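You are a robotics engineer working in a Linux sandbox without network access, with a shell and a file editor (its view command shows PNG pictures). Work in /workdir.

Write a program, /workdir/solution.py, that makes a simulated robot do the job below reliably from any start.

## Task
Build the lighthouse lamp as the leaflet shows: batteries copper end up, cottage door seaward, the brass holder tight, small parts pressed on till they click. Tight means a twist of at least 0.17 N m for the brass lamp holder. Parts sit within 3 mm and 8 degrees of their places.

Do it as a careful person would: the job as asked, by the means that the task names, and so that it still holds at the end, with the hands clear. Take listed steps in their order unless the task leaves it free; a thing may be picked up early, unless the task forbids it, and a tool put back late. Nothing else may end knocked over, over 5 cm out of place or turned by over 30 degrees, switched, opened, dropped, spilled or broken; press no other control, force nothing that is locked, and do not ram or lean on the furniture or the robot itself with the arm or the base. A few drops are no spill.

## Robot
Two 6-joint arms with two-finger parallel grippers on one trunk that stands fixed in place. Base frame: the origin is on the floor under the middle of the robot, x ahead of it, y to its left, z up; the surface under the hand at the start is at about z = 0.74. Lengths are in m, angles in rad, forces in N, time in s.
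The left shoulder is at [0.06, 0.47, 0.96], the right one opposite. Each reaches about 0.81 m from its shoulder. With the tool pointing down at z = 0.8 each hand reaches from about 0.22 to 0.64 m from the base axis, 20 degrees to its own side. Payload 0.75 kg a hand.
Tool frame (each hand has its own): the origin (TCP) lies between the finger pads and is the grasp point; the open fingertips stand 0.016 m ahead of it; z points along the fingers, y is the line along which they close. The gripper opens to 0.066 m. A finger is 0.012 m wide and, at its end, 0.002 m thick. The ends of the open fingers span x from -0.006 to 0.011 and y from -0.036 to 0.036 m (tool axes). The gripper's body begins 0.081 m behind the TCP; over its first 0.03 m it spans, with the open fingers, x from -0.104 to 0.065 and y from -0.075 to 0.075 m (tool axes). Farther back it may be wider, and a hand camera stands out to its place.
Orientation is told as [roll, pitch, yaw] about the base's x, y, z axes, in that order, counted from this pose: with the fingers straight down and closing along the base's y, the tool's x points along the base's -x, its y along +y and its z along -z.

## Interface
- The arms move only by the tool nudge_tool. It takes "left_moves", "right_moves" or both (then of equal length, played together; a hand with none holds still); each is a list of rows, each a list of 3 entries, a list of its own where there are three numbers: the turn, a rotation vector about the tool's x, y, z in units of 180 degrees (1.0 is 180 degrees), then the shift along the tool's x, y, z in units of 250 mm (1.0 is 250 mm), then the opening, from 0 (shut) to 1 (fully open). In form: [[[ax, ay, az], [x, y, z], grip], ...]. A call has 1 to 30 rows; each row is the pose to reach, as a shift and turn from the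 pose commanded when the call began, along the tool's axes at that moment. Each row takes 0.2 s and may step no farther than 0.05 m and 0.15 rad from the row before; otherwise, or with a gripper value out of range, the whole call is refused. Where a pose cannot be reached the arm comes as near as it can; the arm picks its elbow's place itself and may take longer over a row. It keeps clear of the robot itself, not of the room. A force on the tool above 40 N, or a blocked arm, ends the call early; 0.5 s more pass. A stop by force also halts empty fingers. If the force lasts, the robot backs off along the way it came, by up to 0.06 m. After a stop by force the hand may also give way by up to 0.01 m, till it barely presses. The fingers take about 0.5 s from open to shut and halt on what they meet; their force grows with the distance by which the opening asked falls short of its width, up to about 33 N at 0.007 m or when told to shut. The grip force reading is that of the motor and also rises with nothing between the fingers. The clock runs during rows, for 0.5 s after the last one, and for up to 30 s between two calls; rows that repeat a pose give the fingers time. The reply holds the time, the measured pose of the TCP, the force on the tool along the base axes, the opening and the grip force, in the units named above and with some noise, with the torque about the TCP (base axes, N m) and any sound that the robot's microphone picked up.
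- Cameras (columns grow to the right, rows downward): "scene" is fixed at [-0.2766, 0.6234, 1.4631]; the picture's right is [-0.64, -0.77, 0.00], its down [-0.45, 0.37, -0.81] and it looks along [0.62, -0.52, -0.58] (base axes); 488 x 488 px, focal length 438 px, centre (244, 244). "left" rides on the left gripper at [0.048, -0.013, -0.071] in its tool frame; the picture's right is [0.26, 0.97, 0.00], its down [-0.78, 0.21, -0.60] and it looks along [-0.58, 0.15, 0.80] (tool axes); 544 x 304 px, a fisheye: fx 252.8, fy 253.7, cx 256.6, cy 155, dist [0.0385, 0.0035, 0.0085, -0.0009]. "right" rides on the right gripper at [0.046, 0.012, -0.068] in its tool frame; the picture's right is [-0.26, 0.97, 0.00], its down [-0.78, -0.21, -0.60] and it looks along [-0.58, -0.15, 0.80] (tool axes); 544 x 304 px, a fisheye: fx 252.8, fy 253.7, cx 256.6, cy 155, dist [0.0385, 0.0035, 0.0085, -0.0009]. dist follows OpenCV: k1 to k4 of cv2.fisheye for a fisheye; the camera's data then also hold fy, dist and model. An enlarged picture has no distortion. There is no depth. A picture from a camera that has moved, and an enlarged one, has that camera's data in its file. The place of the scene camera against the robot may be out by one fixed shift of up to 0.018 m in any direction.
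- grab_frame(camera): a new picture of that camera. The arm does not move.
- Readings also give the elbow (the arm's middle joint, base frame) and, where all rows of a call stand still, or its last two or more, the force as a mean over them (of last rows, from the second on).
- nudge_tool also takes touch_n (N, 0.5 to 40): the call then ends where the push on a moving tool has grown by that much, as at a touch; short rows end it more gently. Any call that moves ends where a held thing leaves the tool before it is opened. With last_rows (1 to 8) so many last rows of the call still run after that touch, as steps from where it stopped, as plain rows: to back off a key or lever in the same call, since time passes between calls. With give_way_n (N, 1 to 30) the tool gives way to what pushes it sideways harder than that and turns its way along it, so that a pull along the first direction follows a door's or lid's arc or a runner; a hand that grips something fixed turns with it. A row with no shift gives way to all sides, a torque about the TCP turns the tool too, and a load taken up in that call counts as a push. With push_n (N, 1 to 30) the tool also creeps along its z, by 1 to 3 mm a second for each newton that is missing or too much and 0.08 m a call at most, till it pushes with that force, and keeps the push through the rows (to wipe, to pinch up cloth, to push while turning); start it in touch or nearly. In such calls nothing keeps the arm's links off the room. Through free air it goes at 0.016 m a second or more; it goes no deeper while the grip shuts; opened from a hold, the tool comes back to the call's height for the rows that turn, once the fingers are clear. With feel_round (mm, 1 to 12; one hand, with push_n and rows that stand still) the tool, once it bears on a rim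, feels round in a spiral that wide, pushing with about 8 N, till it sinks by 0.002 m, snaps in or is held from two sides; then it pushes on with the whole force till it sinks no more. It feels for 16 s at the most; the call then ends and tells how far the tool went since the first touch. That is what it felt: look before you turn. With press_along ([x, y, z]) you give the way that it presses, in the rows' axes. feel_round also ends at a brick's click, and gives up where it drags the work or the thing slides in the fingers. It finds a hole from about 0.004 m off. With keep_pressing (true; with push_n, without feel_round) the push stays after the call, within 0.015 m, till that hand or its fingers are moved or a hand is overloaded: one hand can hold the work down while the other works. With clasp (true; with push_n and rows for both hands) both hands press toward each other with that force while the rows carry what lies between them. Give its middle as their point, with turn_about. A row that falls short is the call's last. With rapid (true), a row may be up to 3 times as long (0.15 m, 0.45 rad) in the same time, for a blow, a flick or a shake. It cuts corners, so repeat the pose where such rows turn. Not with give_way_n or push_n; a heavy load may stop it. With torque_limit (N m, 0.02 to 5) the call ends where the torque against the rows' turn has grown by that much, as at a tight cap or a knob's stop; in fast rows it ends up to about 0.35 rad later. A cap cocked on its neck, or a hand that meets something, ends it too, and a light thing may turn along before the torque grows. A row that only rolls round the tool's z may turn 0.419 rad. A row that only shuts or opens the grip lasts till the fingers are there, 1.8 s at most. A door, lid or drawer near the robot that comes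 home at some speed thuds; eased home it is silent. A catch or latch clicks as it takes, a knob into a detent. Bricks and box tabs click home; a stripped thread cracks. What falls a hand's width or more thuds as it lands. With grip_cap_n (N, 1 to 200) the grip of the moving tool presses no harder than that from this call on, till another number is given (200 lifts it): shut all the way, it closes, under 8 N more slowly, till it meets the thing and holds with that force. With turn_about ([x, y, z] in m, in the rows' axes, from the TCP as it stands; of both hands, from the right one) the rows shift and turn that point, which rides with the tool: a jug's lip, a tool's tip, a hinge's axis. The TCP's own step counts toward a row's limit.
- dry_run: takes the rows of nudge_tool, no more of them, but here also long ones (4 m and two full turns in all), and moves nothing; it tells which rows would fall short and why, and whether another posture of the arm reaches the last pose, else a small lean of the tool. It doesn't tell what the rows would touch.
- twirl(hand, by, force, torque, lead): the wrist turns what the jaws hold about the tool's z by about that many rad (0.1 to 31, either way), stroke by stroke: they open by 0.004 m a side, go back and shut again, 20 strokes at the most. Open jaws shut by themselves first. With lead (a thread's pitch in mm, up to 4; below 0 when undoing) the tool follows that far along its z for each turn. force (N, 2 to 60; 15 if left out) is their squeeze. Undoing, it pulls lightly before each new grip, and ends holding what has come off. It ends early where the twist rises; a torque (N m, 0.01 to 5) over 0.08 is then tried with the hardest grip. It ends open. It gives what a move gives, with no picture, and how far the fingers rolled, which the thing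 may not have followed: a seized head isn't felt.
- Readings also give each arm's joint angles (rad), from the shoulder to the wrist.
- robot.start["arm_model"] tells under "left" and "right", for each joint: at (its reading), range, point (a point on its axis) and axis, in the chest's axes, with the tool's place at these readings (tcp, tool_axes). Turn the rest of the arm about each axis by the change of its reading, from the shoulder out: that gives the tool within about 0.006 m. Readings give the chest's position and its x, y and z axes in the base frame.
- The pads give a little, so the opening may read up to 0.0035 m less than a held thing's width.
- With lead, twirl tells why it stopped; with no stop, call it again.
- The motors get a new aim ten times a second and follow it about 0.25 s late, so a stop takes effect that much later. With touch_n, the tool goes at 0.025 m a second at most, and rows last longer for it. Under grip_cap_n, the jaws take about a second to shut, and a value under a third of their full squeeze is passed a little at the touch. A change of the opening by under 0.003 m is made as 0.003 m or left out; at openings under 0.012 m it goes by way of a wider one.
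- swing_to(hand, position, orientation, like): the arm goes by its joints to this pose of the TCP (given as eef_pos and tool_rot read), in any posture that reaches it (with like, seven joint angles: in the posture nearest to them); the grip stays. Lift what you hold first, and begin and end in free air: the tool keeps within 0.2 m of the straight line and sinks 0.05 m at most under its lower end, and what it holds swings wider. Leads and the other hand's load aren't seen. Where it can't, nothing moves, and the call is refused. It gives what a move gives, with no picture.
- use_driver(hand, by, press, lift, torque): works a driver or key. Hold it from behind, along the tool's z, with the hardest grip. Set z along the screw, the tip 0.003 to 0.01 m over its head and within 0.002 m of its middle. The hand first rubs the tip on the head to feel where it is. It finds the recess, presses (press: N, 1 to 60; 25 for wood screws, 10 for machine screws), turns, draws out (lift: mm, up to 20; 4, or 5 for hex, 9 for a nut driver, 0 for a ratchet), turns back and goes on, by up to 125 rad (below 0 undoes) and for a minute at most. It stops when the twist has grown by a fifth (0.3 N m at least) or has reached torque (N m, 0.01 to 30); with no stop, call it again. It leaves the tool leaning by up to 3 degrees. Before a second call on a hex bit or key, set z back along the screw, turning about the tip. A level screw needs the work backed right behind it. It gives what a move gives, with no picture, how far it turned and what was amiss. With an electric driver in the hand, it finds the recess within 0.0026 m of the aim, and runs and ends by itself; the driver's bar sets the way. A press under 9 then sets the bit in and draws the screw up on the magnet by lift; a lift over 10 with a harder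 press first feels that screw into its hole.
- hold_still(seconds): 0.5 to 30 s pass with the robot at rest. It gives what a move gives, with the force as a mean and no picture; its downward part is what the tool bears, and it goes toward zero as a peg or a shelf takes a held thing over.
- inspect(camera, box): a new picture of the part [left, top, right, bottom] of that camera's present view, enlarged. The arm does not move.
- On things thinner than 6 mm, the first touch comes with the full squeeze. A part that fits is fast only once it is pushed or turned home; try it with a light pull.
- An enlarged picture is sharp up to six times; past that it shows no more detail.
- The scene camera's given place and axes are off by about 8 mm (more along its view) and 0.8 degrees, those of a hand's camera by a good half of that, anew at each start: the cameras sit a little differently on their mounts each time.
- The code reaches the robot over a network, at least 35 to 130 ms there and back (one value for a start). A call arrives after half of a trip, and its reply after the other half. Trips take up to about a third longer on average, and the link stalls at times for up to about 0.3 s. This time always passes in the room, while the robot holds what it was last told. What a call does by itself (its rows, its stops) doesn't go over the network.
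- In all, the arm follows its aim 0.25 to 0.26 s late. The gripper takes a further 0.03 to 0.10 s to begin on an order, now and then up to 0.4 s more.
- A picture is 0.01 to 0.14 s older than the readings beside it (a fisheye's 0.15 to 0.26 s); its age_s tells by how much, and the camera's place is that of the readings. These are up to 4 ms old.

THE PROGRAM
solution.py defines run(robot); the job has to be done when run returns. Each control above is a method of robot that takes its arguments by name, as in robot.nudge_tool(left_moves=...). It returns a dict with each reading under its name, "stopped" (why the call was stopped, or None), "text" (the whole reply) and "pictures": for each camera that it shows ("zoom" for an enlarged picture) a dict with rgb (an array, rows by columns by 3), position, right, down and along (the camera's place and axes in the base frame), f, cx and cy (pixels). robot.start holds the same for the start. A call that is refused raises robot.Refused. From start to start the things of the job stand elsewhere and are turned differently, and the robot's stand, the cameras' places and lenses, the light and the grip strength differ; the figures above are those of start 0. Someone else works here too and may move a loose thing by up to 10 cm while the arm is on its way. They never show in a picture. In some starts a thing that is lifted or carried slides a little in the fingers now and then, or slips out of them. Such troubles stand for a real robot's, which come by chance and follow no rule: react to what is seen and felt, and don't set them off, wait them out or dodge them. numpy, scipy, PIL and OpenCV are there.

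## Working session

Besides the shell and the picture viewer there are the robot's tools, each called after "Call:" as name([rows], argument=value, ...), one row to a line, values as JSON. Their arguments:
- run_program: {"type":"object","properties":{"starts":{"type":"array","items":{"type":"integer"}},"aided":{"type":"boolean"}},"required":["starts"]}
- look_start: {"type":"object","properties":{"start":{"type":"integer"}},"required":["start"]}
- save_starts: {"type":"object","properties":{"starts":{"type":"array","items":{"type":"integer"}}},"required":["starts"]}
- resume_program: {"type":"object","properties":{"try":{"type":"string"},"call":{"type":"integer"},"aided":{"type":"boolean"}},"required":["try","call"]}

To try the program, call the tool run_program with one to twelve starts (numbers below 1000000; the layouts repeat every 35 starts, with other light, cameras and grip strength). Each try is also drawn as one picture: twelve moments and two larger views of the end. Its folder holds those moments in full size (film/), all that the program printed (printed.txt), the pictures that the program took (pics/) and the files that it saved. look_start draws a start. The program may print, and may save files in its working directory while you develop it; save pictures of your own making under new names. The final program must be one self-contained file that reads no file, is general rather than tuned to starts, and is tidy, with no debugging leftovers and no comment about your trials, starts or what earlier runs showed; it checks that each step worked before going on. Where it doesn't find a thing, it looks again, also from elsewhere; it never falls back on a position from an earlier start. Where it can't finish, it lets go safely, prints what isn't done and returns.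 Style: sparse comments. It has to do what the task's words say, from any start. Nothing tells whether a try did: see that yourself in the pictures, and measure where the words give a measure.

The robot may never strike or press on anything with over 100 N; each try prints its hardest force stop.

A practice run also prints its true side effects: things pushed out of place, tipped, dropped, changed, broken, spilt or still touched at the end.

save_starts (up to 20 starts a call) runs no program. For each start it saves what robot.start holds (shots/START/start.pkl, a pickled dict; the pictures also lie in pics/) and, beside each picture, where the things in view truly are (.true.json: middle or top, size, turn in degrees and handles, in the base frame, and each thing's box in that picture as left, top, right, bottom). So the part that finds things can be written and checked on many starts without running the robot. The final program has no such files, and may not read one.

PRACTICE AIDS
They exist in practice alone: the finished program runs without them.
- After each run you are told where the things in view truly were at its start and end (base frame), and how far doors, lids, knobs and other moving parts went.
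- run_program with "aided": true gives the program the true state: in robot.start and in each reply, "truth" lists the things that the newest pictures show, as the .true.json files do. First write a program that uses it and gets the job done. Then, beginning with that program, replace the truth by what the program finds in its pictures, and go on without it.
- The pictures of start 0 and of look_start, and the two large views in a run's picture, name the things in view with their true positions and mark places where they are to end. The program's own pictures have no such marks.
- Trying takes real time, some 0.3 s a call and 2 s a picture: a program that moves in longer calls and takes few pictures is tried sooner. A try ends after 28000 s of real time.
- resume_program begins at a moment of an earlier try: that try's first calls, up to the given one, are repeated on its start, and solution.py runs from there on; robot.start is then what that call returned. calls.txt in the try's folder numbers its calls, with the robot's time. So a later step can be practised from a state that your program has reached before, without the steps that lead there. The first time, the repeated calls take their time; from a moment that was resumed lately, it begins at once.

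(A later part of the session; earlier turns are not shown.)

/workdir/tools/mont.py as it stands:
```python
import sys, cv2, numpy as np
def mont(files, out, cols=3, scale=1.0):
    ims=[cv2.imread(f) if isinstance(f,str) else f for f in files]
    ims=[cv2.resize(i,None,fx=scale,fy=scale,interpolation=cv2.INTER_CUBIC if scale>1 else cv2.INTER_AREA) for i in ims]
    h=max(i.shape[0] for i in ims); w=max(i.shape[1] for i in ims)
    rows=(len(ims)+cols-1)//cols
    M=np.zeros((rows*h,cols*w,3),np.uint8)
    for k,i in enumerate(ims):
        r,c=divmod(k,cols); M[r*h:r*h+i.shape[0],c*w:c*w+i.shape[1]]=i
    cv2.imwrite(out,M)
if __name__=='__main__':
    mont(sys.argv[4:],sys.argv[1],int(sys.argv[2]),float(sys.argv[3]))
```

```bash
cd /workdir; ls -R runs/003_start1; cat runs/003_start1/calls.txt; python3 tools/mont.py v/a.png 2 1.6 runs/003_start1/pics/00[2-5]_zoom.png;  python3 tools/mont.py v/b.png 2 1.6 runs/003_start1/pics/00[1678]_zoom.png
```

```text
runs/003_start1:
calls.txt
film
film.png
pics
printed.txt
solution.py

runs/003_start1/film:
00_0s.png
01_0s.png
02_0s.png
03_0s.png
04_0s.png
05_0s.png
06_1s.png
07_1s.png
08_1s.png
09_1s.png
10_1s.png
11_1s.png

runs/003_start1/pics:
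000_left.json
000_left.png
000_right.json
000_right.png
000_scene.json
000_scene.png
001_zoom.json
001_zoom.png
002_zoom.json
002_zoom.png
003_zoom.json
003_zoom.png
004_zoom.json
004_zoom.png
005_zoom.json
005_zoom.png
006_zoom.json
006_zoom.png
007_zoom.json
007_zoom.png
008_zoom.json
008_zoom.png
1 0.1 s inspect
2 0.1 s inspect
3 0.2 s inspect
4 0.3 s inspect
5 0.4 s inspect
6 0.4 s inspect
7 0.5 s inspect
8 0.6 s inspect
```

View /workdir/runs/003_start1/film.png

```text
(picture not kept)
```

View /workdir/v/a.png

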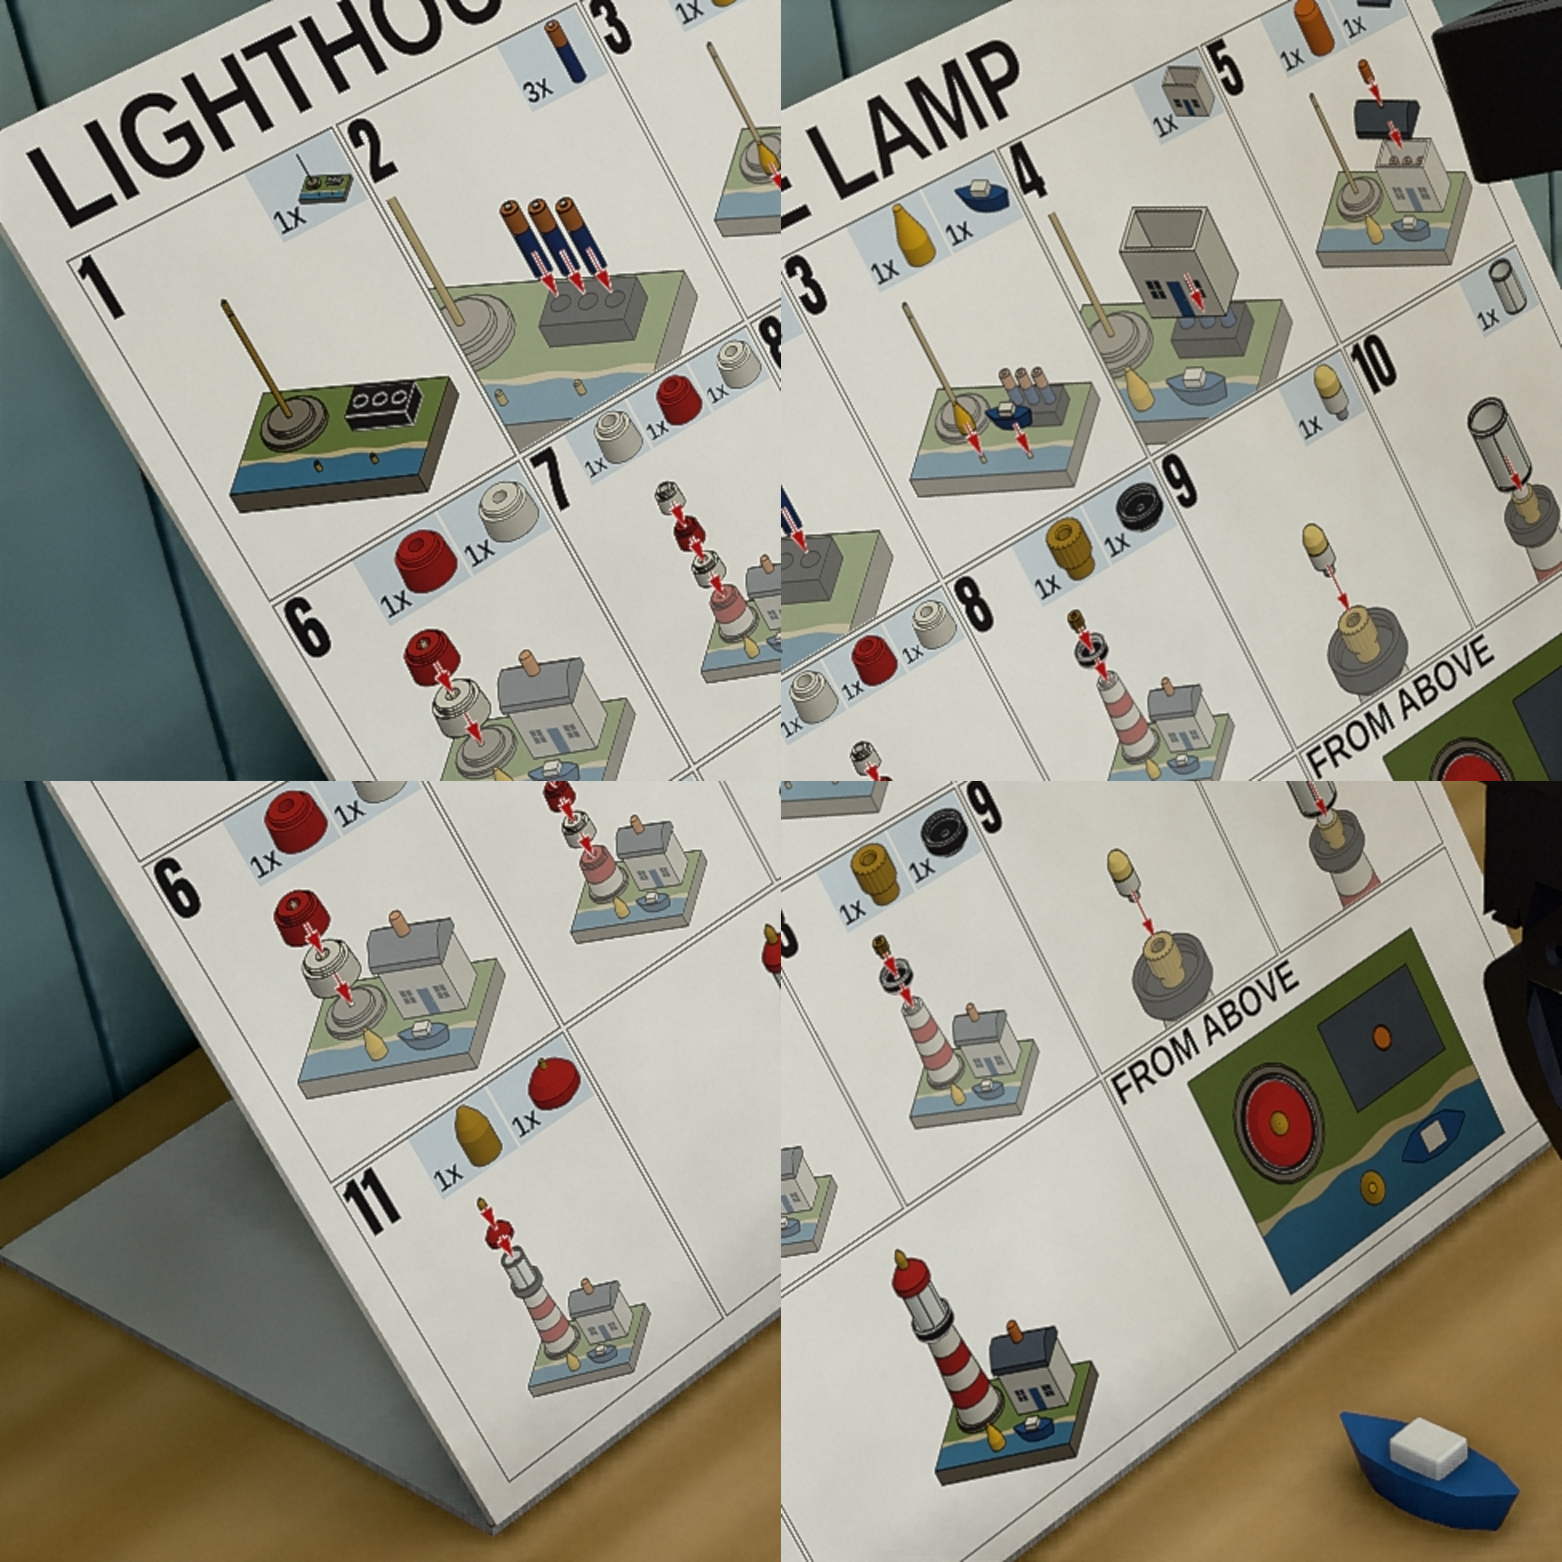

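View /workdir/v/b.png

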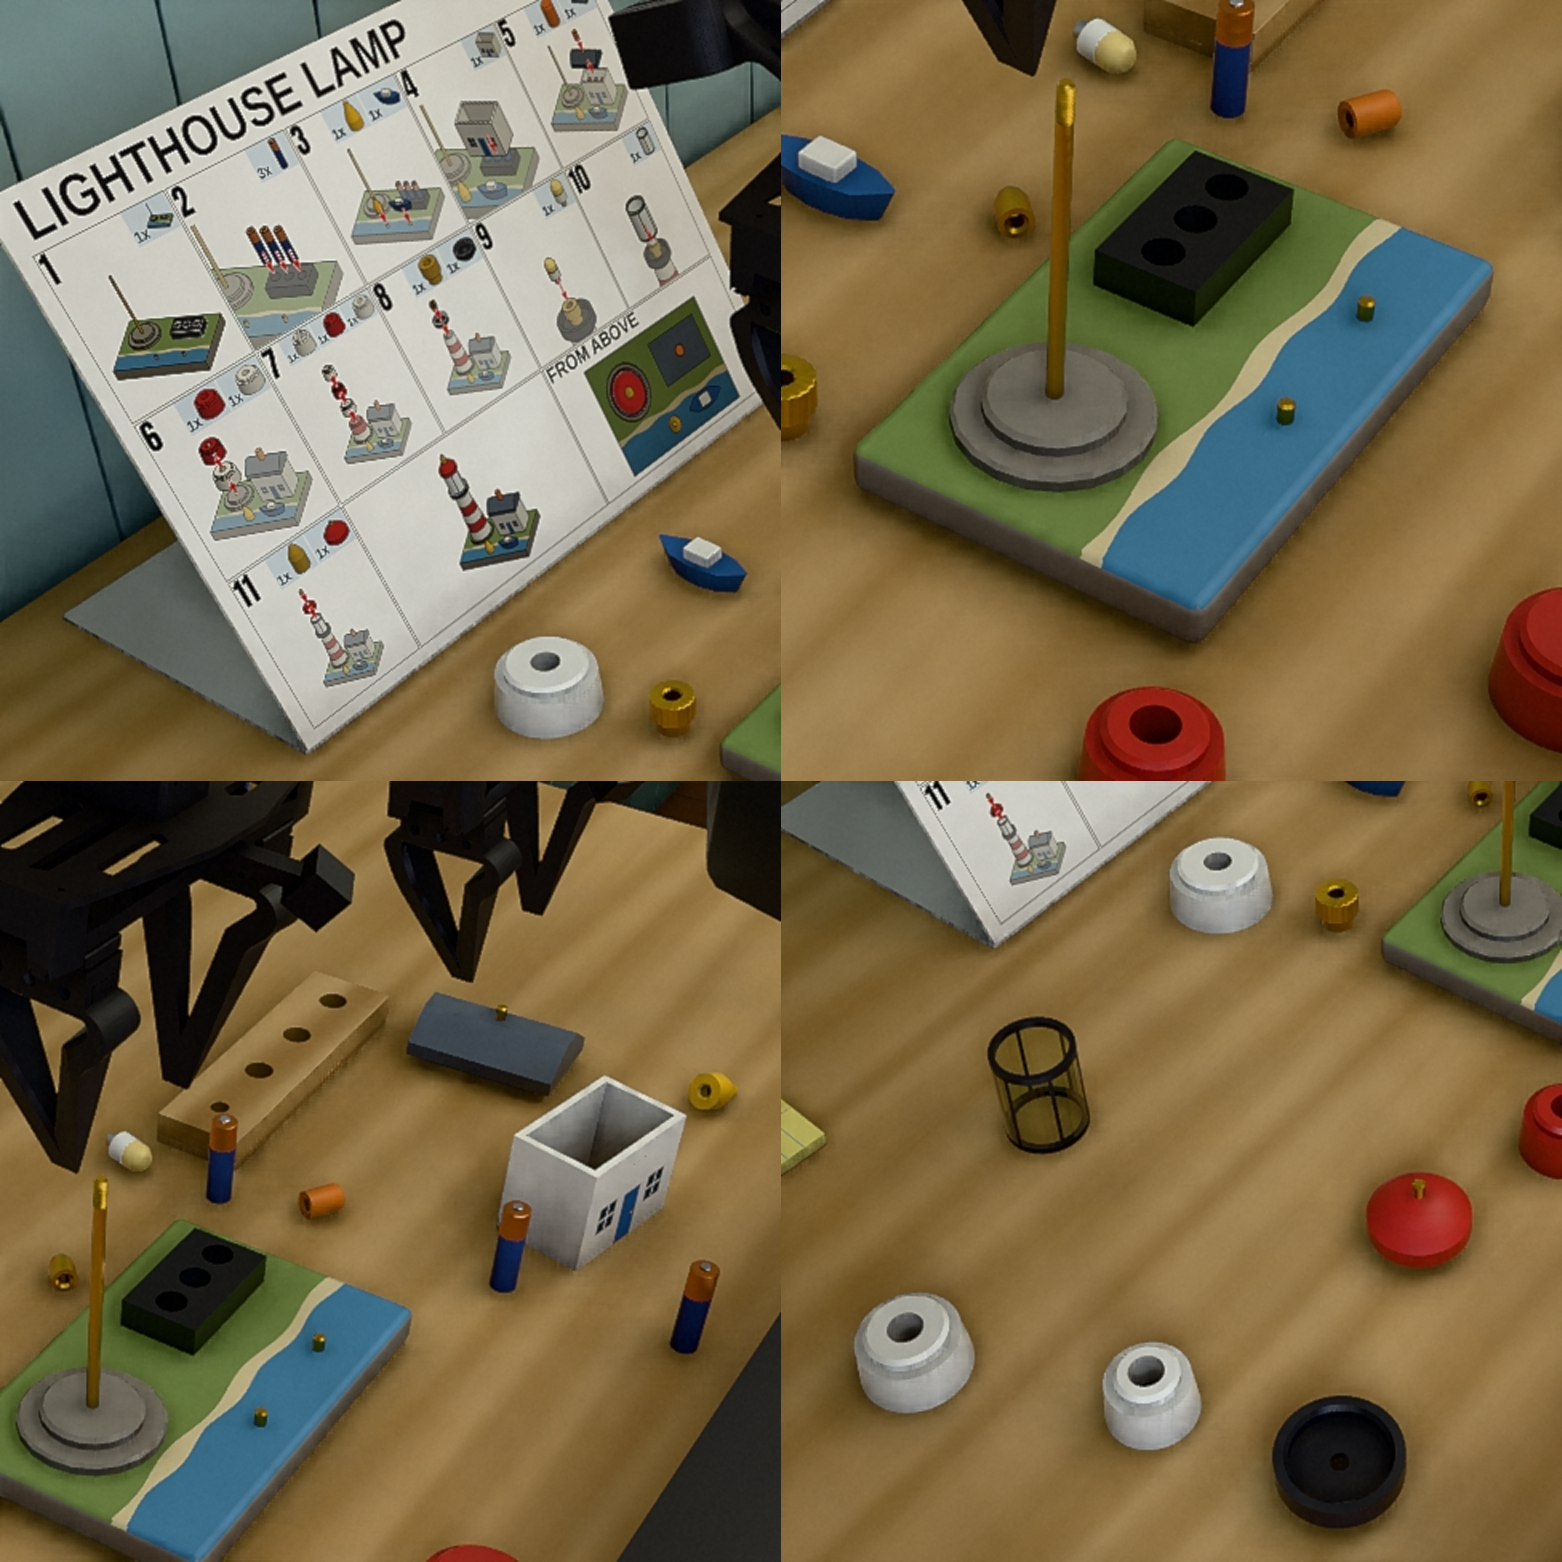

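```bash
cd /workdir; cat > solution.py <<'E'
import pickle, json, os, sys
def run(robot):
    print(os.getcwd(), os.listdir('.'))
    T={}
    def add(tr):
        for t in (tr if isinstance(tr,list) else tr.get('things',[])):
            T[(t['name'],tuple(t.get('centre',t.get('top',[]))))]=t
    print(type(robot.start['truth']), str(robot.start['truth'])[:300])
    add(robot.start['truth'])
    for x in (0,122,244):
        for y in (60,244):
            r=robot.inspect(camera='scene',box=[x,y,x+244,y+244])
            if x==0 and y==60: print(r.keys())
            if 'truth' in r: add(r['truth'])
    for t in T.values(): print(t)
    json.dump(list(T.values()),open('truth.json','w'))
E
```

```text
(no output)
```

Call:
run_program(starts=[1], aided=true)

```text
start 1: the program ran to its end; ended at 0 s after 6 calls; force stops 0; side effects: none; picture: runs/004_start1/film.png
truly, at the start (base frame, m): tower ring middle [0.583, 0.261, 0.754], turned -14.0 degrees; tower ring middle [0.236, 0.201, 0.754], turned -34.0 degrees; tower ring middle [0.499, 0.581, 0.754], turned -4.0 degrees; tower ring middle [0.327, 0.309, 0.754], turned 2.0 degrees; tower ring middle [0.398, 0.54, 0.754], turned 44.0 degrees; night light battery middle [0.228, -0.027, 0.765], turned -49.0 degrees; night light battery middle [0.481, -0.005, 0.765], turned -42.0 degrees; night light battery middle [0.323, -0.021, 0.765], turned -134.0 degrees; lighthouse gallery middle [0.309, 0.521, 0.749], turned 133.0 degrees; lantern glass middle [0.549, 0.442, 0.767], turned 35.0 degrees; lantern dome middle [0.355, 0.395, 0.759], turned -51.0 degrees; toy cottage middle [0.313, -0.096, 0.769], turned -102.0 degrees; cottage roof middle [0.415, -0.207, 0.758], turned 4.0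 degrees; brass lamp holder middle [0.517, 0.239, 0.751], turned -80.0 degrees; night light bulb middle [0.538, -0.004, 0.748], turned 164.0 degrees; brass finial middle [0.512, 0.101, 0.747], turned -48.0 degrees
truly, at the end (base frame, m): tower ring middle [0.583, 0.261, 0.754], turned -14.0 degrees; tower ring middle [0.236, 0.201, 0.754], turned -34.0 degrees; tower ring middle [0.499, 0.581, 0.754], turned -4.0 degrees; tower ring middle [0.327, 0.309, 0.754], turned 2.0 degrees; tower ring middle [0.398, 0.54, 0.754], turned 44.0 degrees; night light battery middle [0.228, -0.027, 0.765], turned -49.0 degrees; night light battery middle [0.481, -0.005, 0.765], turned -42.0 degrees; night light battery middle [0.323, -0.021, 0.765], turned -134.0 degrees; lighthouse gallery middle [0.309, 0.521, 0.749], turned 133.0 degrees; lantern glass middle [0.549, 0.442, 0.767], turned 35.0 degrees; lantern dome middle [0.355, 0.395, 0.759], turned -51.0 degrees; toy cottage middle [0.313, -0.096, 0.769], turned -102.0 degrees; cottage roof middle [0.415, -0.207, 0.758], turned 4.0 degrees; brass lamp holder middle [0.517, 0.239, 0.751], turned -80.0 degrees; night light bulb middle [0.538, -0.004, 0.748], turned 164.0 degrees; brass finial middle [0.512, 0.101, 0.747], turned -48.0 degrees
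[0.055, 0.055, 0.028], 'yaw': -34.0, 'tilt': 0, 'foot_top_z': [0.74, 0.768]}, {'name': 'tower
dict_keys(['stopped', 'text', '2.00 times; it has an f, cx and cy of its own', 'truth', 'pictures'])
{'name': 'tower ring', 'centre': [0.583, 0.261, 0.754], 'size': [0.059, 0.059, 0.028], 'yaw': -14.0, 'tilt': 0, 'foot_top_z': [0.74, 0.768]}
{'name': 'tower ring', 'centre': [0.236, 0.201, 0.754], 'size': [0.055, 0.055, 0.028], 'yaw': -34.0, 'tilt': 0, 'foot_top_z': [0.74, 0.768]}
{'name': 'tower ring', 'centre': [0.499, 0.581, 0.754], 'size': [0.051, 0.051, 0.028], 'yaw': -4.0, 'tilt': 0, 'foot_top_z': [0.74, 0.768]}
{'name': 'tower ring', 'centre': [0.327, 0.309, 0.754], 'size': [0.047, 0.047, 0.028], 'yaw': 2.0, 'tilt': 0, 'foot_top_z': [0.74, 0.768]}
{'name': 'tower ring', 'centre': [0.398, 0.54, 0.754], 'size': [0.043, 0.043, 0.028], 'yaw': 44.0, 'tilt': 0, 'foot_top_z': [0.74, 0.768]}
{'name': 'night light battery', 'centre': [0.228, -0.027, 0.765], 'size': [0.014, 0.014, 0.05], 'yaw': -49.0, 'tilt': 0, 'foot_top_z': [0.74, 0.79]}
{'name': 'night light battery', 'centre': [0.481, -0.005, 0.765], 'size': [0.014, 0.014, 0.05], 'yaw': -42.0, 'tilt': 0, 'foot_top_z': [0.74, 0.79]}
{'name': 'night light battery', 'centre': [0.323, -0.021, 0.765], 'size': [0.014, 0.014, 0.05], 'yaw': -134.0, 'tilt': 0, 'foot_top_z': [0.74, 0.79]}
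{'name': 'lighthouse gallery', 'centre': [0.309, 0.521, 0.749], 'size': [0.056, 0.056, 0.019], 'yaw': 133.0, 'tilt': 0, 'foot_top_z': [0.74, 0.759]}
{'name': 'lantern glass', 'centre': [0.549, 0.442, 0.767], 'size': [0.042, 0.042, 0.054], 'yaw': 35.0, 'tilt': 0, 'foot_top_z': [0.74, 0.794]}
{'name': 'lantern dome', 'centre': [0.355, 0.395, 0.759], 'size': [0.05, 0.05, 0.038], 'yaw': -51.0, 'tilt': 0, 'foot_top_z': [0.74, 0.778]}
{'name': 'toy cottage', 'centre': [0.313, -0.096, 0.769], 'size': [0.078, 0.05, 0.059], 'yaw': -102.0, 'tilt': 0, 'foot_top_z': [0.74, 0.799]}
{'name': 'cottage roof', 'centre': [0.415, -0.207, 0.758], 'size': [0.086, 0.056, 0.037], 'yaw': 4.0, 'tilt': 0, 'foot_top_z': [0.74, 0.777]}
{'name': 'brass lamp holder', 'centre': [0.517, 0.239, 0.751], 'size': [0.024, 0.023, 0.022], 'yaw': -80.0, 'tilt': 0, 'foot_top_z': [0.74, 0.762]}
{'name': 'night light bulb', 'centre': [0.538, -0.004, 0.748], 'size': [0.016, 0.016, 0.03], 'yaw': 164.0, 'tilt': 90, 'foot_top_z': [0.74, 0.756]}
{'name': 'brass finial', 'centre': [0.512, 0.101, 0.747], 'size': [0.014, 0.014, 0.02], 'yaw': -48.0, 'tilt': 90, 'foot_top_z': [0.74, 0.754]}
```

```bash
cd /workdir; cat > solution.py <<'E'
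import pickle, json, os, sys, time
import numpy as np
def run(robot):
    L=[robot.start]
    def show(r,t0):
        print(round(time.time()-t0,2), list(r.keys()), list(r.get('pictures',{}).keys()))
        print(r['text']); L.append(r)
    t=time.time(); show(robot.swing_to(hand='right',position=[0.3,-0.3,1.0],orientation=[0,0,0]),t)
    t=time.time(); show(robot.swing_to(hand='left',position=[0.33,0.17,0.95],orientation=[0,0,0]),t)
    t=time.time(); show(robot.nudge_tool(left_moves=[[[0,0,0],[0,0,0.04],1.0]]*3),t)
    t=time.time(); show(robot.dry_run(left_moves=[[[0,0,0],[-1.6,0,0.0],1.0]]),t)
    t=time.time(); show(robot.grab_frame(camera='left'),t)
    print(L[-1]['truth'])
    t=time.time(); show(robot.hold_still(seconds=0.5),t)
    t=time.time(); show(robot.inspect(camera='left',box=[150,50,350,250]),t)
    print(L[-1]['truth'])
    t=time.time(); show(robot.inspect(camera='left',box=[100,0,444,150]),t)
    t=time.time(); show(robot.inspect(camera='left',box=[0,0,544,304]),t)
    t=time.time(); show(robot.inspect(camera='left',box=[200,100,260,200]),t)
    t=time.time(); show(robot.inspect(camera='left',box=[0,0,100,100]),t)
    for r in L[-5:]:
        for k,p in r.get('pictures',{}).items(): print(k,{a:(b if a!='rgb' else b.shape) for a,b in p.items()})
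    pickle.dump(L,open('log.pkl','wb'))
E
```

```text
(no output)
```

Call:
run_program(starts=[1], aided=true)

```text
start 1: the program ran to its end; ended at 6 s after 11 calls; force stops 0; side effects: none; picture: runs/005_start1/film.png
truly, at the start (base frame, m): tower ring middle [0.583, 0.261, 0.754], turned -14.0 degrees; tower ring middle [0.236, 0.201, 0.754], turned -34.0 degrees; tower ring middle [0.499, 0.581, 0.754], turned -4.0 degrees; tower ring middle [0.327, 0.309, 0.754], turned 2.0 degrees; tower ring middle [0.398, 0.54, 0.754], turned 44.0 degrees; night light battery middle [0.228, -0.027, 0.765], turned -49.0 degrees; night light battery middle [0.481, -0.005, 0.765], turned -42.0 degrees; night light battery middle [0.323, -0.021, 0.765], turned -134.0 degrees; lighthouse gallery middle [0.309, 0.521, 0.749], turned 133.0 degrees; lantern glass middle [0.549, 0.442, 0.767], turned 35.0 degrees; lantern dome middle [0.355, 0.395, 0.759], turned -51.0 degrees; toy cottage middle [0.313, -0.096, 0.769], turned -102.0 degrees; cottage roof middle [0.415, -0.207, 0.758], turned 4.0 degrees; brass lamp holder middle [0.517, 0.239, 0.751], turned -80.0 degrees; night light bulb middle [0.538, -0.004, 0.748], turned 164.0 degrees; brass finial middle [0.512, 0.101, 0.747], turned -48.0 degrees
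truly, at the end (base frame, m): tower ring middle [0.583, 0.261, 0.754], turned -14.0 degrees; tower ring middle [0.236, 0.201, 0.754], turned -34.0 degrees; tower ring middle [0.499, 0.581, 0.754], turned -4.0 degrees; tower ring middle [0.327, 0.309, 0.754], turned 2.0 degrees; tower ring middle [0.398, 0.54, 0.754], turned 44.0 degrees; night light battery middle [0.228, -0.027, 0.765], turned -49.0 degrees; night light battery middle [0.481, -0.005, 0.765], turned -42.0 degrees; night light battery middle [0.323, -0.021, 0.765], turned -134.0 degrees; lighthouse gallery middle [0.309, 0.521, 0.749], turned 133.0 degrees; lantern glass middle [0.549, 0.442, 0.767], turned 35.0 degrees; lantern dome middle [0.355, 0.395, 0.759], turned -51.0 degrees; toy cottage middle [0.313, -0.096, 0.769], turned -102.0 degrees; cottage roof middle [0.415, -0.207, 0.758], turned 4.0 degrees; brass lamp holder middle [0.517, 0.239, 0.751], turned -80.0 degrees; night light bulb middle [0.538, -0.004, 0.748], turned 164.0 degrees; brass finial middle [0.512, 0.101, 0.747], turned -48.0 degrees
ot_top_z': [0.74, 0.799]}, {'name': 'cottage roof', 'centre': [0.415, -0.207, 0.758], 'size': [0.086, 0.056, 0.037], 'yaw': 4.0, 'tilt': 0, 'foot_top_z': [0.74, 0.777]}, {'name': 'brass lamp holder', 'centre': [0.517, 0.239, 0.751], 'size': [0.024, 0.023, 0.022], 'yaw': -80.0, 'tilt': 0, 'foot_top_z': [0.74, 0.762]}, {'name': 'night light bulb', 'centre': [0.538, -0.004, 0.748], 'size': [0.016, 0.016, 0.03], 'yaw': 164.0, 'tilt': 90, 'foot_top_z': [0.74, 0.756]}, {'name': 'brass finial', 'centre': [0.512, 0.101, 0.747], 'size': [0.014, 0.014, 0.02], 'yaw': -48.0, 'tilt': 90, 'foot_top_z': [0.74, 0.754]}]
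0.7 ['stopped', 'text', '1.18 times; it has an f, cx and cy of its own', 'truth', 'pictures'] ['zoom']
1.18 times; it has an f, cx and cy of its own
0.78 ['stopped', 'text', '0.50 times; it has an f, cx and cy of its own', 'truth', 'pictures'] ['zoom']
0.50 times; it has an f, cx and cy of its own
0.68 ['stopped', 'text', '5.31 times; it has an f, cx and cy of its own', 'truth', 'pictures'] ['zoom']
5.31 times; it has an f, cx and cy of its own
0.7 ['stopped', 'text', '2.11 times; it has an f, cx and cy of its own', 'truth', 'pictures'] ['zoom']
2.11 times; it has an f, cx and cy of its own
zoom {'position': array([0.2813, 0.1574, 1.0087]), 'right': array([-0.2528,  0.9675,  0.0076]), 'down': array([0.7805, 0.1993, 0.5925]), 'along': array([ 0.5718,  0.1557, -0.8056]), 'f': 620.4, 'cx': 291.6, 'cy': 286.8, 'age_s': 0.19, 'rgb': (544, 544, 3)}
zoom {'position': array([0.2813, 0.1574, 1.0087]), 'right': array([-0.2528,  0.9675,  0.0076]), 'down': array([0.7805, 0.1993, 0.5925]), 'along': array([ 0.5717,  0.1557, -0.8056]), 'f': 298.8, 'cx': 238.7, 'cy': 400.4, 'age_s': 0.193, 'rgb': (544, 544, 3)}
zoom {'position': array([0.2813, 0.1574, 1.0086]), 'right': array([-0.2528,  0.9675,  0.0076]), 'down': array([0.7806, 0.1992, 0.5925]), 'along': array([ 0.5717,  0.1557, -0.8056]), 'f': 126.9, 'cx': 271.8, 'cy': 271.8, 'age_s': 0.183, 'rgb': (544, 544, 3)}
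zoom {'position': array([0.2813, 0.1574, 1.0086]), 'right': array([-0.2528,  0.9675,  0.0077]), 'down': array([0.7806, 0.1992, 0.5924]), 'along': array([ 0.5717,  0.1557, -0.8056]), 'f': 1343.1, 'cx': 417.5, 'cy': 299.6, 'age_s': 0.197, 'rgb': (544, 544, 3)}
zoom {'position': array([0.2812, 0.1574, 1.0086]), 'right': array([-0.2528,  0.9675,  0.0077]), 'down': array([0.7806, 0.1992, 0.5924]), 'along': array([ 0.5717,  0.1557, -0.8056]), 'f': 534.3, 'cx': 923.5, 'cy': 616.2, 'age_s': 0.177, 'rgb': (544, 544, 3)}
```

```bash
cd /workdir; d=$(ls -d runs/* | tail -1); ls $d $d/pics; cat $d/printed.txt | cut -c1-1500; head -c 600 runs/004_start1/printed.txt
```

```text
runs/005_start1:
calls.txt
film
film.png
log.pkl
pics
printed.txt
solution.py

runs/005_start1/pics:
000_left.json
000_left.png
000_right.json
000_right.png
000_scene.json
000_scene.png
005_left.json
005_left.png
008_zoom.json
008_zoom.png
009_zoom.json
009_zoom.png
010_zoom.json
010_zoom.png
011_zoom.json
011_zoom.png
012_zoom.json
012_zoom.png
1.36 ['stopped', 'text', 'time', 'left_eef_pos', 'left_tool_rot', 'left_force', 'left_wrist_torque', 'left_gripper_width', 'left_finger_force', 'left_joint angles', 'left_elbow', 'right_eef_pos', 'right_tool_rot', 'right_force', 'right_wrist_torque', 'right_gripper_width', 'right_finger_force', 'right_joint angles', 'right_elbow', 'chest position', 'chest axes', 'truth', 'pictures'] []
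time: 2.3
left_eef_pos: [0.3523, 0.3175, 1.0357]
left_tool_rot: [0.007, 0.012, -0.002]
left_force: [1.5, -0.7, 1.1]
left_wrist_torque: [0.06, 0.09, 0.0]
left_gripper_width: 0.066
left_finger_force: 0.2
left_joint angles: [0.482, -0.086, 0.0, 1.751, 0.0, 1.491, 0.48]
left_elbow: [0.0899, 0.454, 1.264]
right_eef_pos: [0.3, -0.2986, 0.9946]
right_tool_rot: [-0.014, 0.019, -0.002]
right_force: [3.2, 3.3, 0.6]
right_wrist_torque: [-0.02, 0.07, -0.02]
right_gripper_width: 0.066
right_finger_force: 0.0
right_joint angles: [0.621, -0.169, 0.0, 1.981, 0.0, 1.354, 0.623]
right_elbow: [0.067, -0.4649, 1.266]
chest position: [-0.0001, -0.0, 0.9601]
chest axes: [[1.0, 0.0, 0.0], [0.0, 1.0, 0.0], [0.0, 0.0, 1.0]]
0.67 ['stopped', 'text', 'time', 'left_eef_pos', 'left_tool_rot', 'left_force', 'left_wrist_torque', 'left_gripper_width', 'left_finger_force', 'left_joint angles', 'left_elbow', 'right_eef_pos', 'right_tool_rot', 'right_force', 'right_wrist_torque', 'right_gripper_width', 'right_finger_force', 'right_joint angles', 'right_elbow', 'chest position', 'chest axes', 'truth', 'pictures'] []
time: 3.5
left_eef_pos: [0.3262, 0.1743, 0.9444]
left_tool_rot: [0.016, 0.012, -0.003]
left_force: [-2.3, 2.6, 0.2]
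left_wrist_torque: [0.08, 0.04, -0.01]
left_gripper_width: 0.066
left_finger_force: 0.1
left_joint angles: [0.838, 0.201, 0.0, 1.703, 0.0, 1.258, 0.834]
left_elbow: [0.1389, 0.382, 1.2421]
right_eef_pos: [0.2998, -0.2988, 0.9943]
right_tool_rot: [-0.014, 0.019, -0.002]
right_force: [2.5, 1.9, 1.0]
right_wrist_torque: [-0.02, 0.1, 0.0]
right_gripper_width: 0.066
right_finger_force: 0.0
right_joint angles: [0.621, -0.169, 0.0, 1.983, 0.0, 1.353, 0.623]
right_elbow: [0.0662, -0.4649, 1.2658]
chest position: [-0.0001, -0.0, 0.9601]
chest axes: [[1.0, 0.0, 0.0], [0.0, 1.0, 0.0], [0.0, 0.0, 1.0]]
0.59 ['stopped', 'text', 'time', 'left_eef_pos', 'left_tool_rot', 'left_force', 'left_mean force', 'left_wrist_torque', 'left_gripper_width', 'left_finger_force', 'left_joint angles', 'left_elbow', 'right_eef_pos', 'right_tool_rot', 'right_force', 'right_mean force', 'right_wrist_torque', 'right_gripper_width', 'right_finger_force', 'right_joint angles', 'right_elbow', "left joints allow a turn about the tool's z of", 'chest position', 'chest axes', 'truth', 'pictures'] []
time: 4.7
left_eef_pos: [0.3289, 0.1713, 0.9383]
left_tool_rot: [0.007, 0.006, -0.004]
left_force: [-0.1, -0.4, 1.3]
left_mean force: [0.17, 0.07, 1.23]
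left_wrist_torque: [0.06, 0.02, 0.0]
left_gripper_width: 0.066
left_finger_force: 0.0
left_joint angles: [0.838, 0.213, 0.0, 1.707, 0.0, 1.23, 0.834]
left_elbow: [0.141, 0.3799, 1.2411]
right_eef_pos: [0.2997, -0.2988, 0.9942]
right_tool_rot: [-0.014, 0.019, -0.002]
right_force: [2.2, 1.6, -0.7]
right_mean force: [2.48, 1.67, 0.87]
right_wrist_torque: [-0.01, 0.07, -0.03]
right_gripper_width: 0.066
right_finger_force: 0.1
right_joint angles: [0.621, -0.169, 0.0, 1.983, 0.0, 1.353, 0.623]
right_elbow: [0.0662, -0.4649, 1.2658]
left joints allow a turn about the tool's z of: [3.84, -2.094]
chest position: [-0.0001, -0.0, 0.9601]
chest axes: [[1.0, 0.0, 0.0], [0.0, 1.0, 0.0], [0.0, 0.0, 1.0]]
0.14 ['stopped', 'text', 'left hand would fall short', 'truth', 'pictures'] []
left hand would fall short: row 1 (row 1: the arm is stretched; short by 0.177 m and 0.0 rad; no clear posture reaches the last pose from here)
0.84 ['stopped', 'text', 'taken', 'truth', 'pictures'] ['left']
taken
[{'name': 'tower ring', 'centre': [0.583, 0.261, 0.754], 'size': [0.059, 0.059, 0.028], 'yaw': -14.0, 'tilt': 0, 'foot_top_z': [0.74, 0.768]}, {'name': 'tower ring', 'centre': [0.236, 0.201, 0.754], 'size': [0.055, 0.055, 0.028], 'yaw': -34.0, 'tilt': 0, 'foot_top_z': [0.74, 0.768]}, {'name': 'tower ring', 'centre': [0.499, 0.581, 0.754], 'size': [0.051, 0.051, 0.028], 'yaw': -4.0, 'tilt': 0, 'foot_top_z': [0.74, 0.768]}, {'name': 'tower ring', 'centre': [0.327, 0.309, 0.754], 'size': [0.047, 0.047, 0.028], 'yaw': 2.0, 'tilt': 0, 'foot_top_z': [0.74, 0.768]}, {'name': 'tower ring', 'centre': [0.398, 0.54, 0.754], 'size': [0.043, 0.043, 0.028], 'yaw': 44.0, 'tilt': 0, 'foot_top_z': [0.74, 0.768]}, {'name': 'night light battery', 'centre': [0.228, -0.027, 0.765], 'size': [0.014, 0.014, 0.05], 'yaw':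 -49.0, 'tilt': 0, 'foot_top_z': [0.74, 0.79]}, {'name': 'night light battery', 'centre': [0.481, -0.005, 0.765], 'size': [0.014, 0.014, 0.05], 'yaw': -42.0, 'tilt': 0, 'foot_top_z': [0.74, 0.79]}, {'name': 'night light battery', 'centre': [0.323, -0.021, 0.765], 'size': [0.014, 0.014, 0.05], 'yaw': -134.0, 'tilt': 0, 'foot_top_z': [0.74, 0.79]}, {'name': 'lighthouse gallery', 'centre': [0.309, 0.521, 0.749], 'size': [0.056, 0.056, 0.019], 'yaw': 133.0, 'tilt': 0, 'foot_top_z': [0.74, 0.759]}, {'name': 'lantern glass', 'centre': [0.549, 0.442, 0.767], 'size': [0.042, 0.042, 0.054], 'yaw': 35.0, 'tilt': 0, 'foot_top_z': [0.74, 0.794]}, {'name': 'lantern dome', 'centre': [0.355, 0.395,
0.54 ['stopped', 'text', 'time', 'left_eef_pos', 'left_tool_rot', 'left_force', 'left_mean force', 'left_wrist_torque', 'left_gripper_width', 'left_finger_force', 'left_joint angles', 'left_elbow', 'right_eef_pos', 'right_tool_rot', 'right_force', 'right_mean force', 'right_wrist_torque', 'right_gripper_width', 'right_finger_force', 'right_joint angles', 'right_elbow', 'chest position', 'chest axes', 'truth', 'pictures'] []
time: 5.9
left_eef_pos: [0.3288, 0.1714, 0.938]
left_tool_rot: [0.007, 0.006, -0.004]
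left_force: [-0.3, 1.1, 1.3]
left_mean force: [-0.02, 0.14, 0.77]
left_wrist_torque: [0.09, 0.02, -0.02]
left_gripper_width: 0.066
left_finger_force: 0.1
left_joint angles: [0.838, 0.213, 0.0, 1.707, 0.0, 1.23, 0.834]
left_elbow: [0.1411, 0.3791, 1.2409]
right_eef_pos: [0.2996, -0.299, 0.9942]
right_tool_rot: [-0.014, 0.019, -0.002]
right_force: [1.6, 1.8, 0.5]
right_mean force: [2.17, 1.79, 0.44]
right_wrist_torque: [0.0, 0.09, 0.02]
right_gripper_width: 0.066
right_finger_force: 0.0
right_joint angles: [0.621, -0.171, 0.0, 1.984, 0.0, 1.353, 0.623]
right_elbow: [0.0662, -0.4649, 1.2658]
chest position: [-0.0001, -0.0, 0.9601]
chest axes: [[1.0, 0.0, 0.0], [0.0, 1.0, 0.0], [0.0, 0.0, 1.0]]
0.91 ['stopped', 'text', '2.45 times; it has an f, cx and cy of its own', 'truth', 'pictures'] ['zoom']
2.45 times; it has an f, cx and cy of its own
[{'name': 'tower ring', 'centre': [0.583, 0.261, 0.754], 'size': [0.059, 0.059, 0.028], 'yaw': -14.0, 'tilt': 0, 'foot_top_z': [0.74, 0.768]}, {'name': 'tower ring', 'centre': [0.236, 0.201, 0.754], 'size': [0.055, 0.055, 0.028], 'yaw': -34.0, 'tilt': 0, 'foot_top_z': [0.74, 0.768]}, {'name': 'tower ring', 'centre': [0.499, 0.581, 0.754], 'size': [0.051, 0.051, 0.028], 'yaw': -4.0, 'tilt': 0, 'foot_top_z': [0.74, 0.768]}, {'name': 'tower ring', 'centre': [0.327, 0.309, 0.754], 'size': [0.047, 0.047, 0.028], 'yaw': 2.0, 'tilt': 0, 'foot_top_z': [0.74, 0.768]}, {'name': 'tower ring', 'centre': [0.398, 0.54, 0.754], 'size': [0.043, 0.043, 0.028], 'yaw': 44.0, 'tilt': 0, 'foot_top_z': [0.74, 0.768]}, {'name': 'night light battery', 'centre': [0.228, -0.027, 0.765], 'size': [0.014, 0.014, 0.05], 'yaw': -49.0, 'tilt': 0, 'foot_top_z': [0.74, 0.79]}, {'name': 'night light battery', 'centre': [0.481, -0.005, 0.765], 'size': [0.014, 0.014, 0.05],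 'yaw': -42.0, 'tilt': 0, 'foot_top_z': [0.74, 0.79]}, {'name': 'night light battery', 'centre': [0.323, -0.021, 0.765], 'size': [0.014, 0.014, 0.05], 'yaw': -134.0, 'tilt': 0, 'foot_top_z': [0.74, 0.79]}, {'name': 'lighthouse gallery', 'centre': [0.309, 0.521, 0.749], 'size': [0.056, 0.056, 0.019], 'yaw': 133.0, 'tilt': 0, 'foot_top_z': [0.74, 0.759]}, {'name': 'lantern glass', 'centre': [0.549, 0.442, 0.767], 'size': [0.042, 0.042, 0.054], 'yaw': 35.0, 'tilt': 0, 'foot_top_z': [0.74, 0.794]}, {'name': 'lantern dome', 'centre': [0.355, 0.395,
0.7 ['stopped', 'text', '1.18 times; it has an f, cx and cy of its own', 'truth', 'pictures'] ['zoom']
1.18 times; it has an f, cx and cy of its own
0.78 ['stopped', 'text', '0.50 times; it has an f, cx and cy of its own', 'truth', 'pictures'] ['zoom']
0.50 times; it has an f, cx and cy of its own
0.68 ['stopped', 'text', '5.31 times; it has an f, cx and cy of its own', 'truth', 'pictures'] ['zoom']
5.31 times; it has an f, cx and cy of its own
0.7 ['stopped', 'text', '2.11 times; it has an f, cx and cy of its own', 'truth', 'pictures'] ['zoom']
2.11 times; it has an f, cx and cy of its own
zoom {'position': array([0.2813, 0.1574, 1.0087]), 'right': array([-0.2528,  0.9675,  0.0076]), 'down': array([0.7805, 0.1993, 0.5925]), 'along': array([ 0.5718,  0.1557, -0.8056]), 'f': 620.4, 'cx': 291.6, 'cy': 286.8, 'age_s': 0.19, 'rgb': (544, 544, 3)}
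zoom {'position': array([0.2813, 0.1574, 1.0087]), 'right': array([-0.2528,  0.9675,  0.0076]), 'down': array([0.7805, 0.1993, 0.5925]), 'along': array([ 0.5717,  0.1557, -0.8056]), 'f': 298.8, 'cx': 238.7, 'cy': 400.4, 'age_s': 0.193, 'rgb': (544, 544, 3)}
zoom {'position': array([0.2813, 0.1574, 1.0086]), 'right': array([-0.2528,  0.9675,  0.0076]), 'down': array([0.7806, 0.1992, 0.5925]), 'along': array([ 0.5717,  0.1557, -0.8056]), 'f': 126.9, 'cx': 271.8, 'cy': 271.8, 'age_s': 0.183, 'rgb': (544, 544, 3)}
zoom {'position': array([0.2813, 0.1574, 1.0086]), 'right': array([-0.2528,  0.9675,  0.0077]), 'down': array([0.7806, 0.1992, 0.5924]), 'along': array([ 0.5717,  0.1557, -0.8056]), 'f': 1343.1, 'cx': 417.5, 'cy': 299.6, 'age_s': 0.197, 'rgb': (544, 544, 3)}
zoom {'position': array([0.2812, 0.1574, 1.0086]), 'right': array([-0.2528,  0.9675,  0.0077]), 'down': array([0.7806, 0.1992, 0.5924]), 'along': array([ 0.5717,  0.1557, -0.8056]), 'f': 534.3, 'cx': 923.5, 'cy': 616.2, 'age_s': 0.177, 'rgb': (544, 544, 3)}
/workdir/runs/004_start1 ['.link', 'solution.py', 'printed.txt', 'pics']
<class 'list'> [{'name': 'tower ring', 'centre': [0.583, 0.261, 0.754], 'size': [0.059, 0.059, 0.028], 'yaw': -14.0, 'tilt': 0, 'foot_top_z': [0.74, 0.768]}, {'name': 'tower ring', 'centre': [0.236, 0.201, 0.754], 'size': [0.055, 0.055, 0.028], 'yaw': -34.0, 'tilt': 0, 'foot_top_z': [0.74, 0.768]}, {'name': 'tower
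dict_keys(['stopped', 'text', '2.00 times; it has an f, cx and cy of its own', 'truth', 'pictures'])
{'name': 'tower ring', 'centre': [0.583, 0.261, 0.754], 'size': [0.059, 0.059, 0.028], 'yaw': -14.0, 'tilt': 0
```

```bash
cd /workdir; python3 tools/mont.py v/a.png 3 1 runs/005_start1/pics/005_left.png runs/005_start1/pics/0{08,09,10,11,12}_zoom.png; cat runs/005_start1/calls.txt
```

```text
1 2.3 s swing_to
2 3.5 s swing_to
3 4.7 s nudge_tool
4 4.8 s dry_run
5 4.8 s grab_frame
6 5.9 s hold_still
7 6.0 s inspect
8 6.0 s inspect
9 6.1 s inspect
10 6.2 s inspect
11 6.3 s inspect
```

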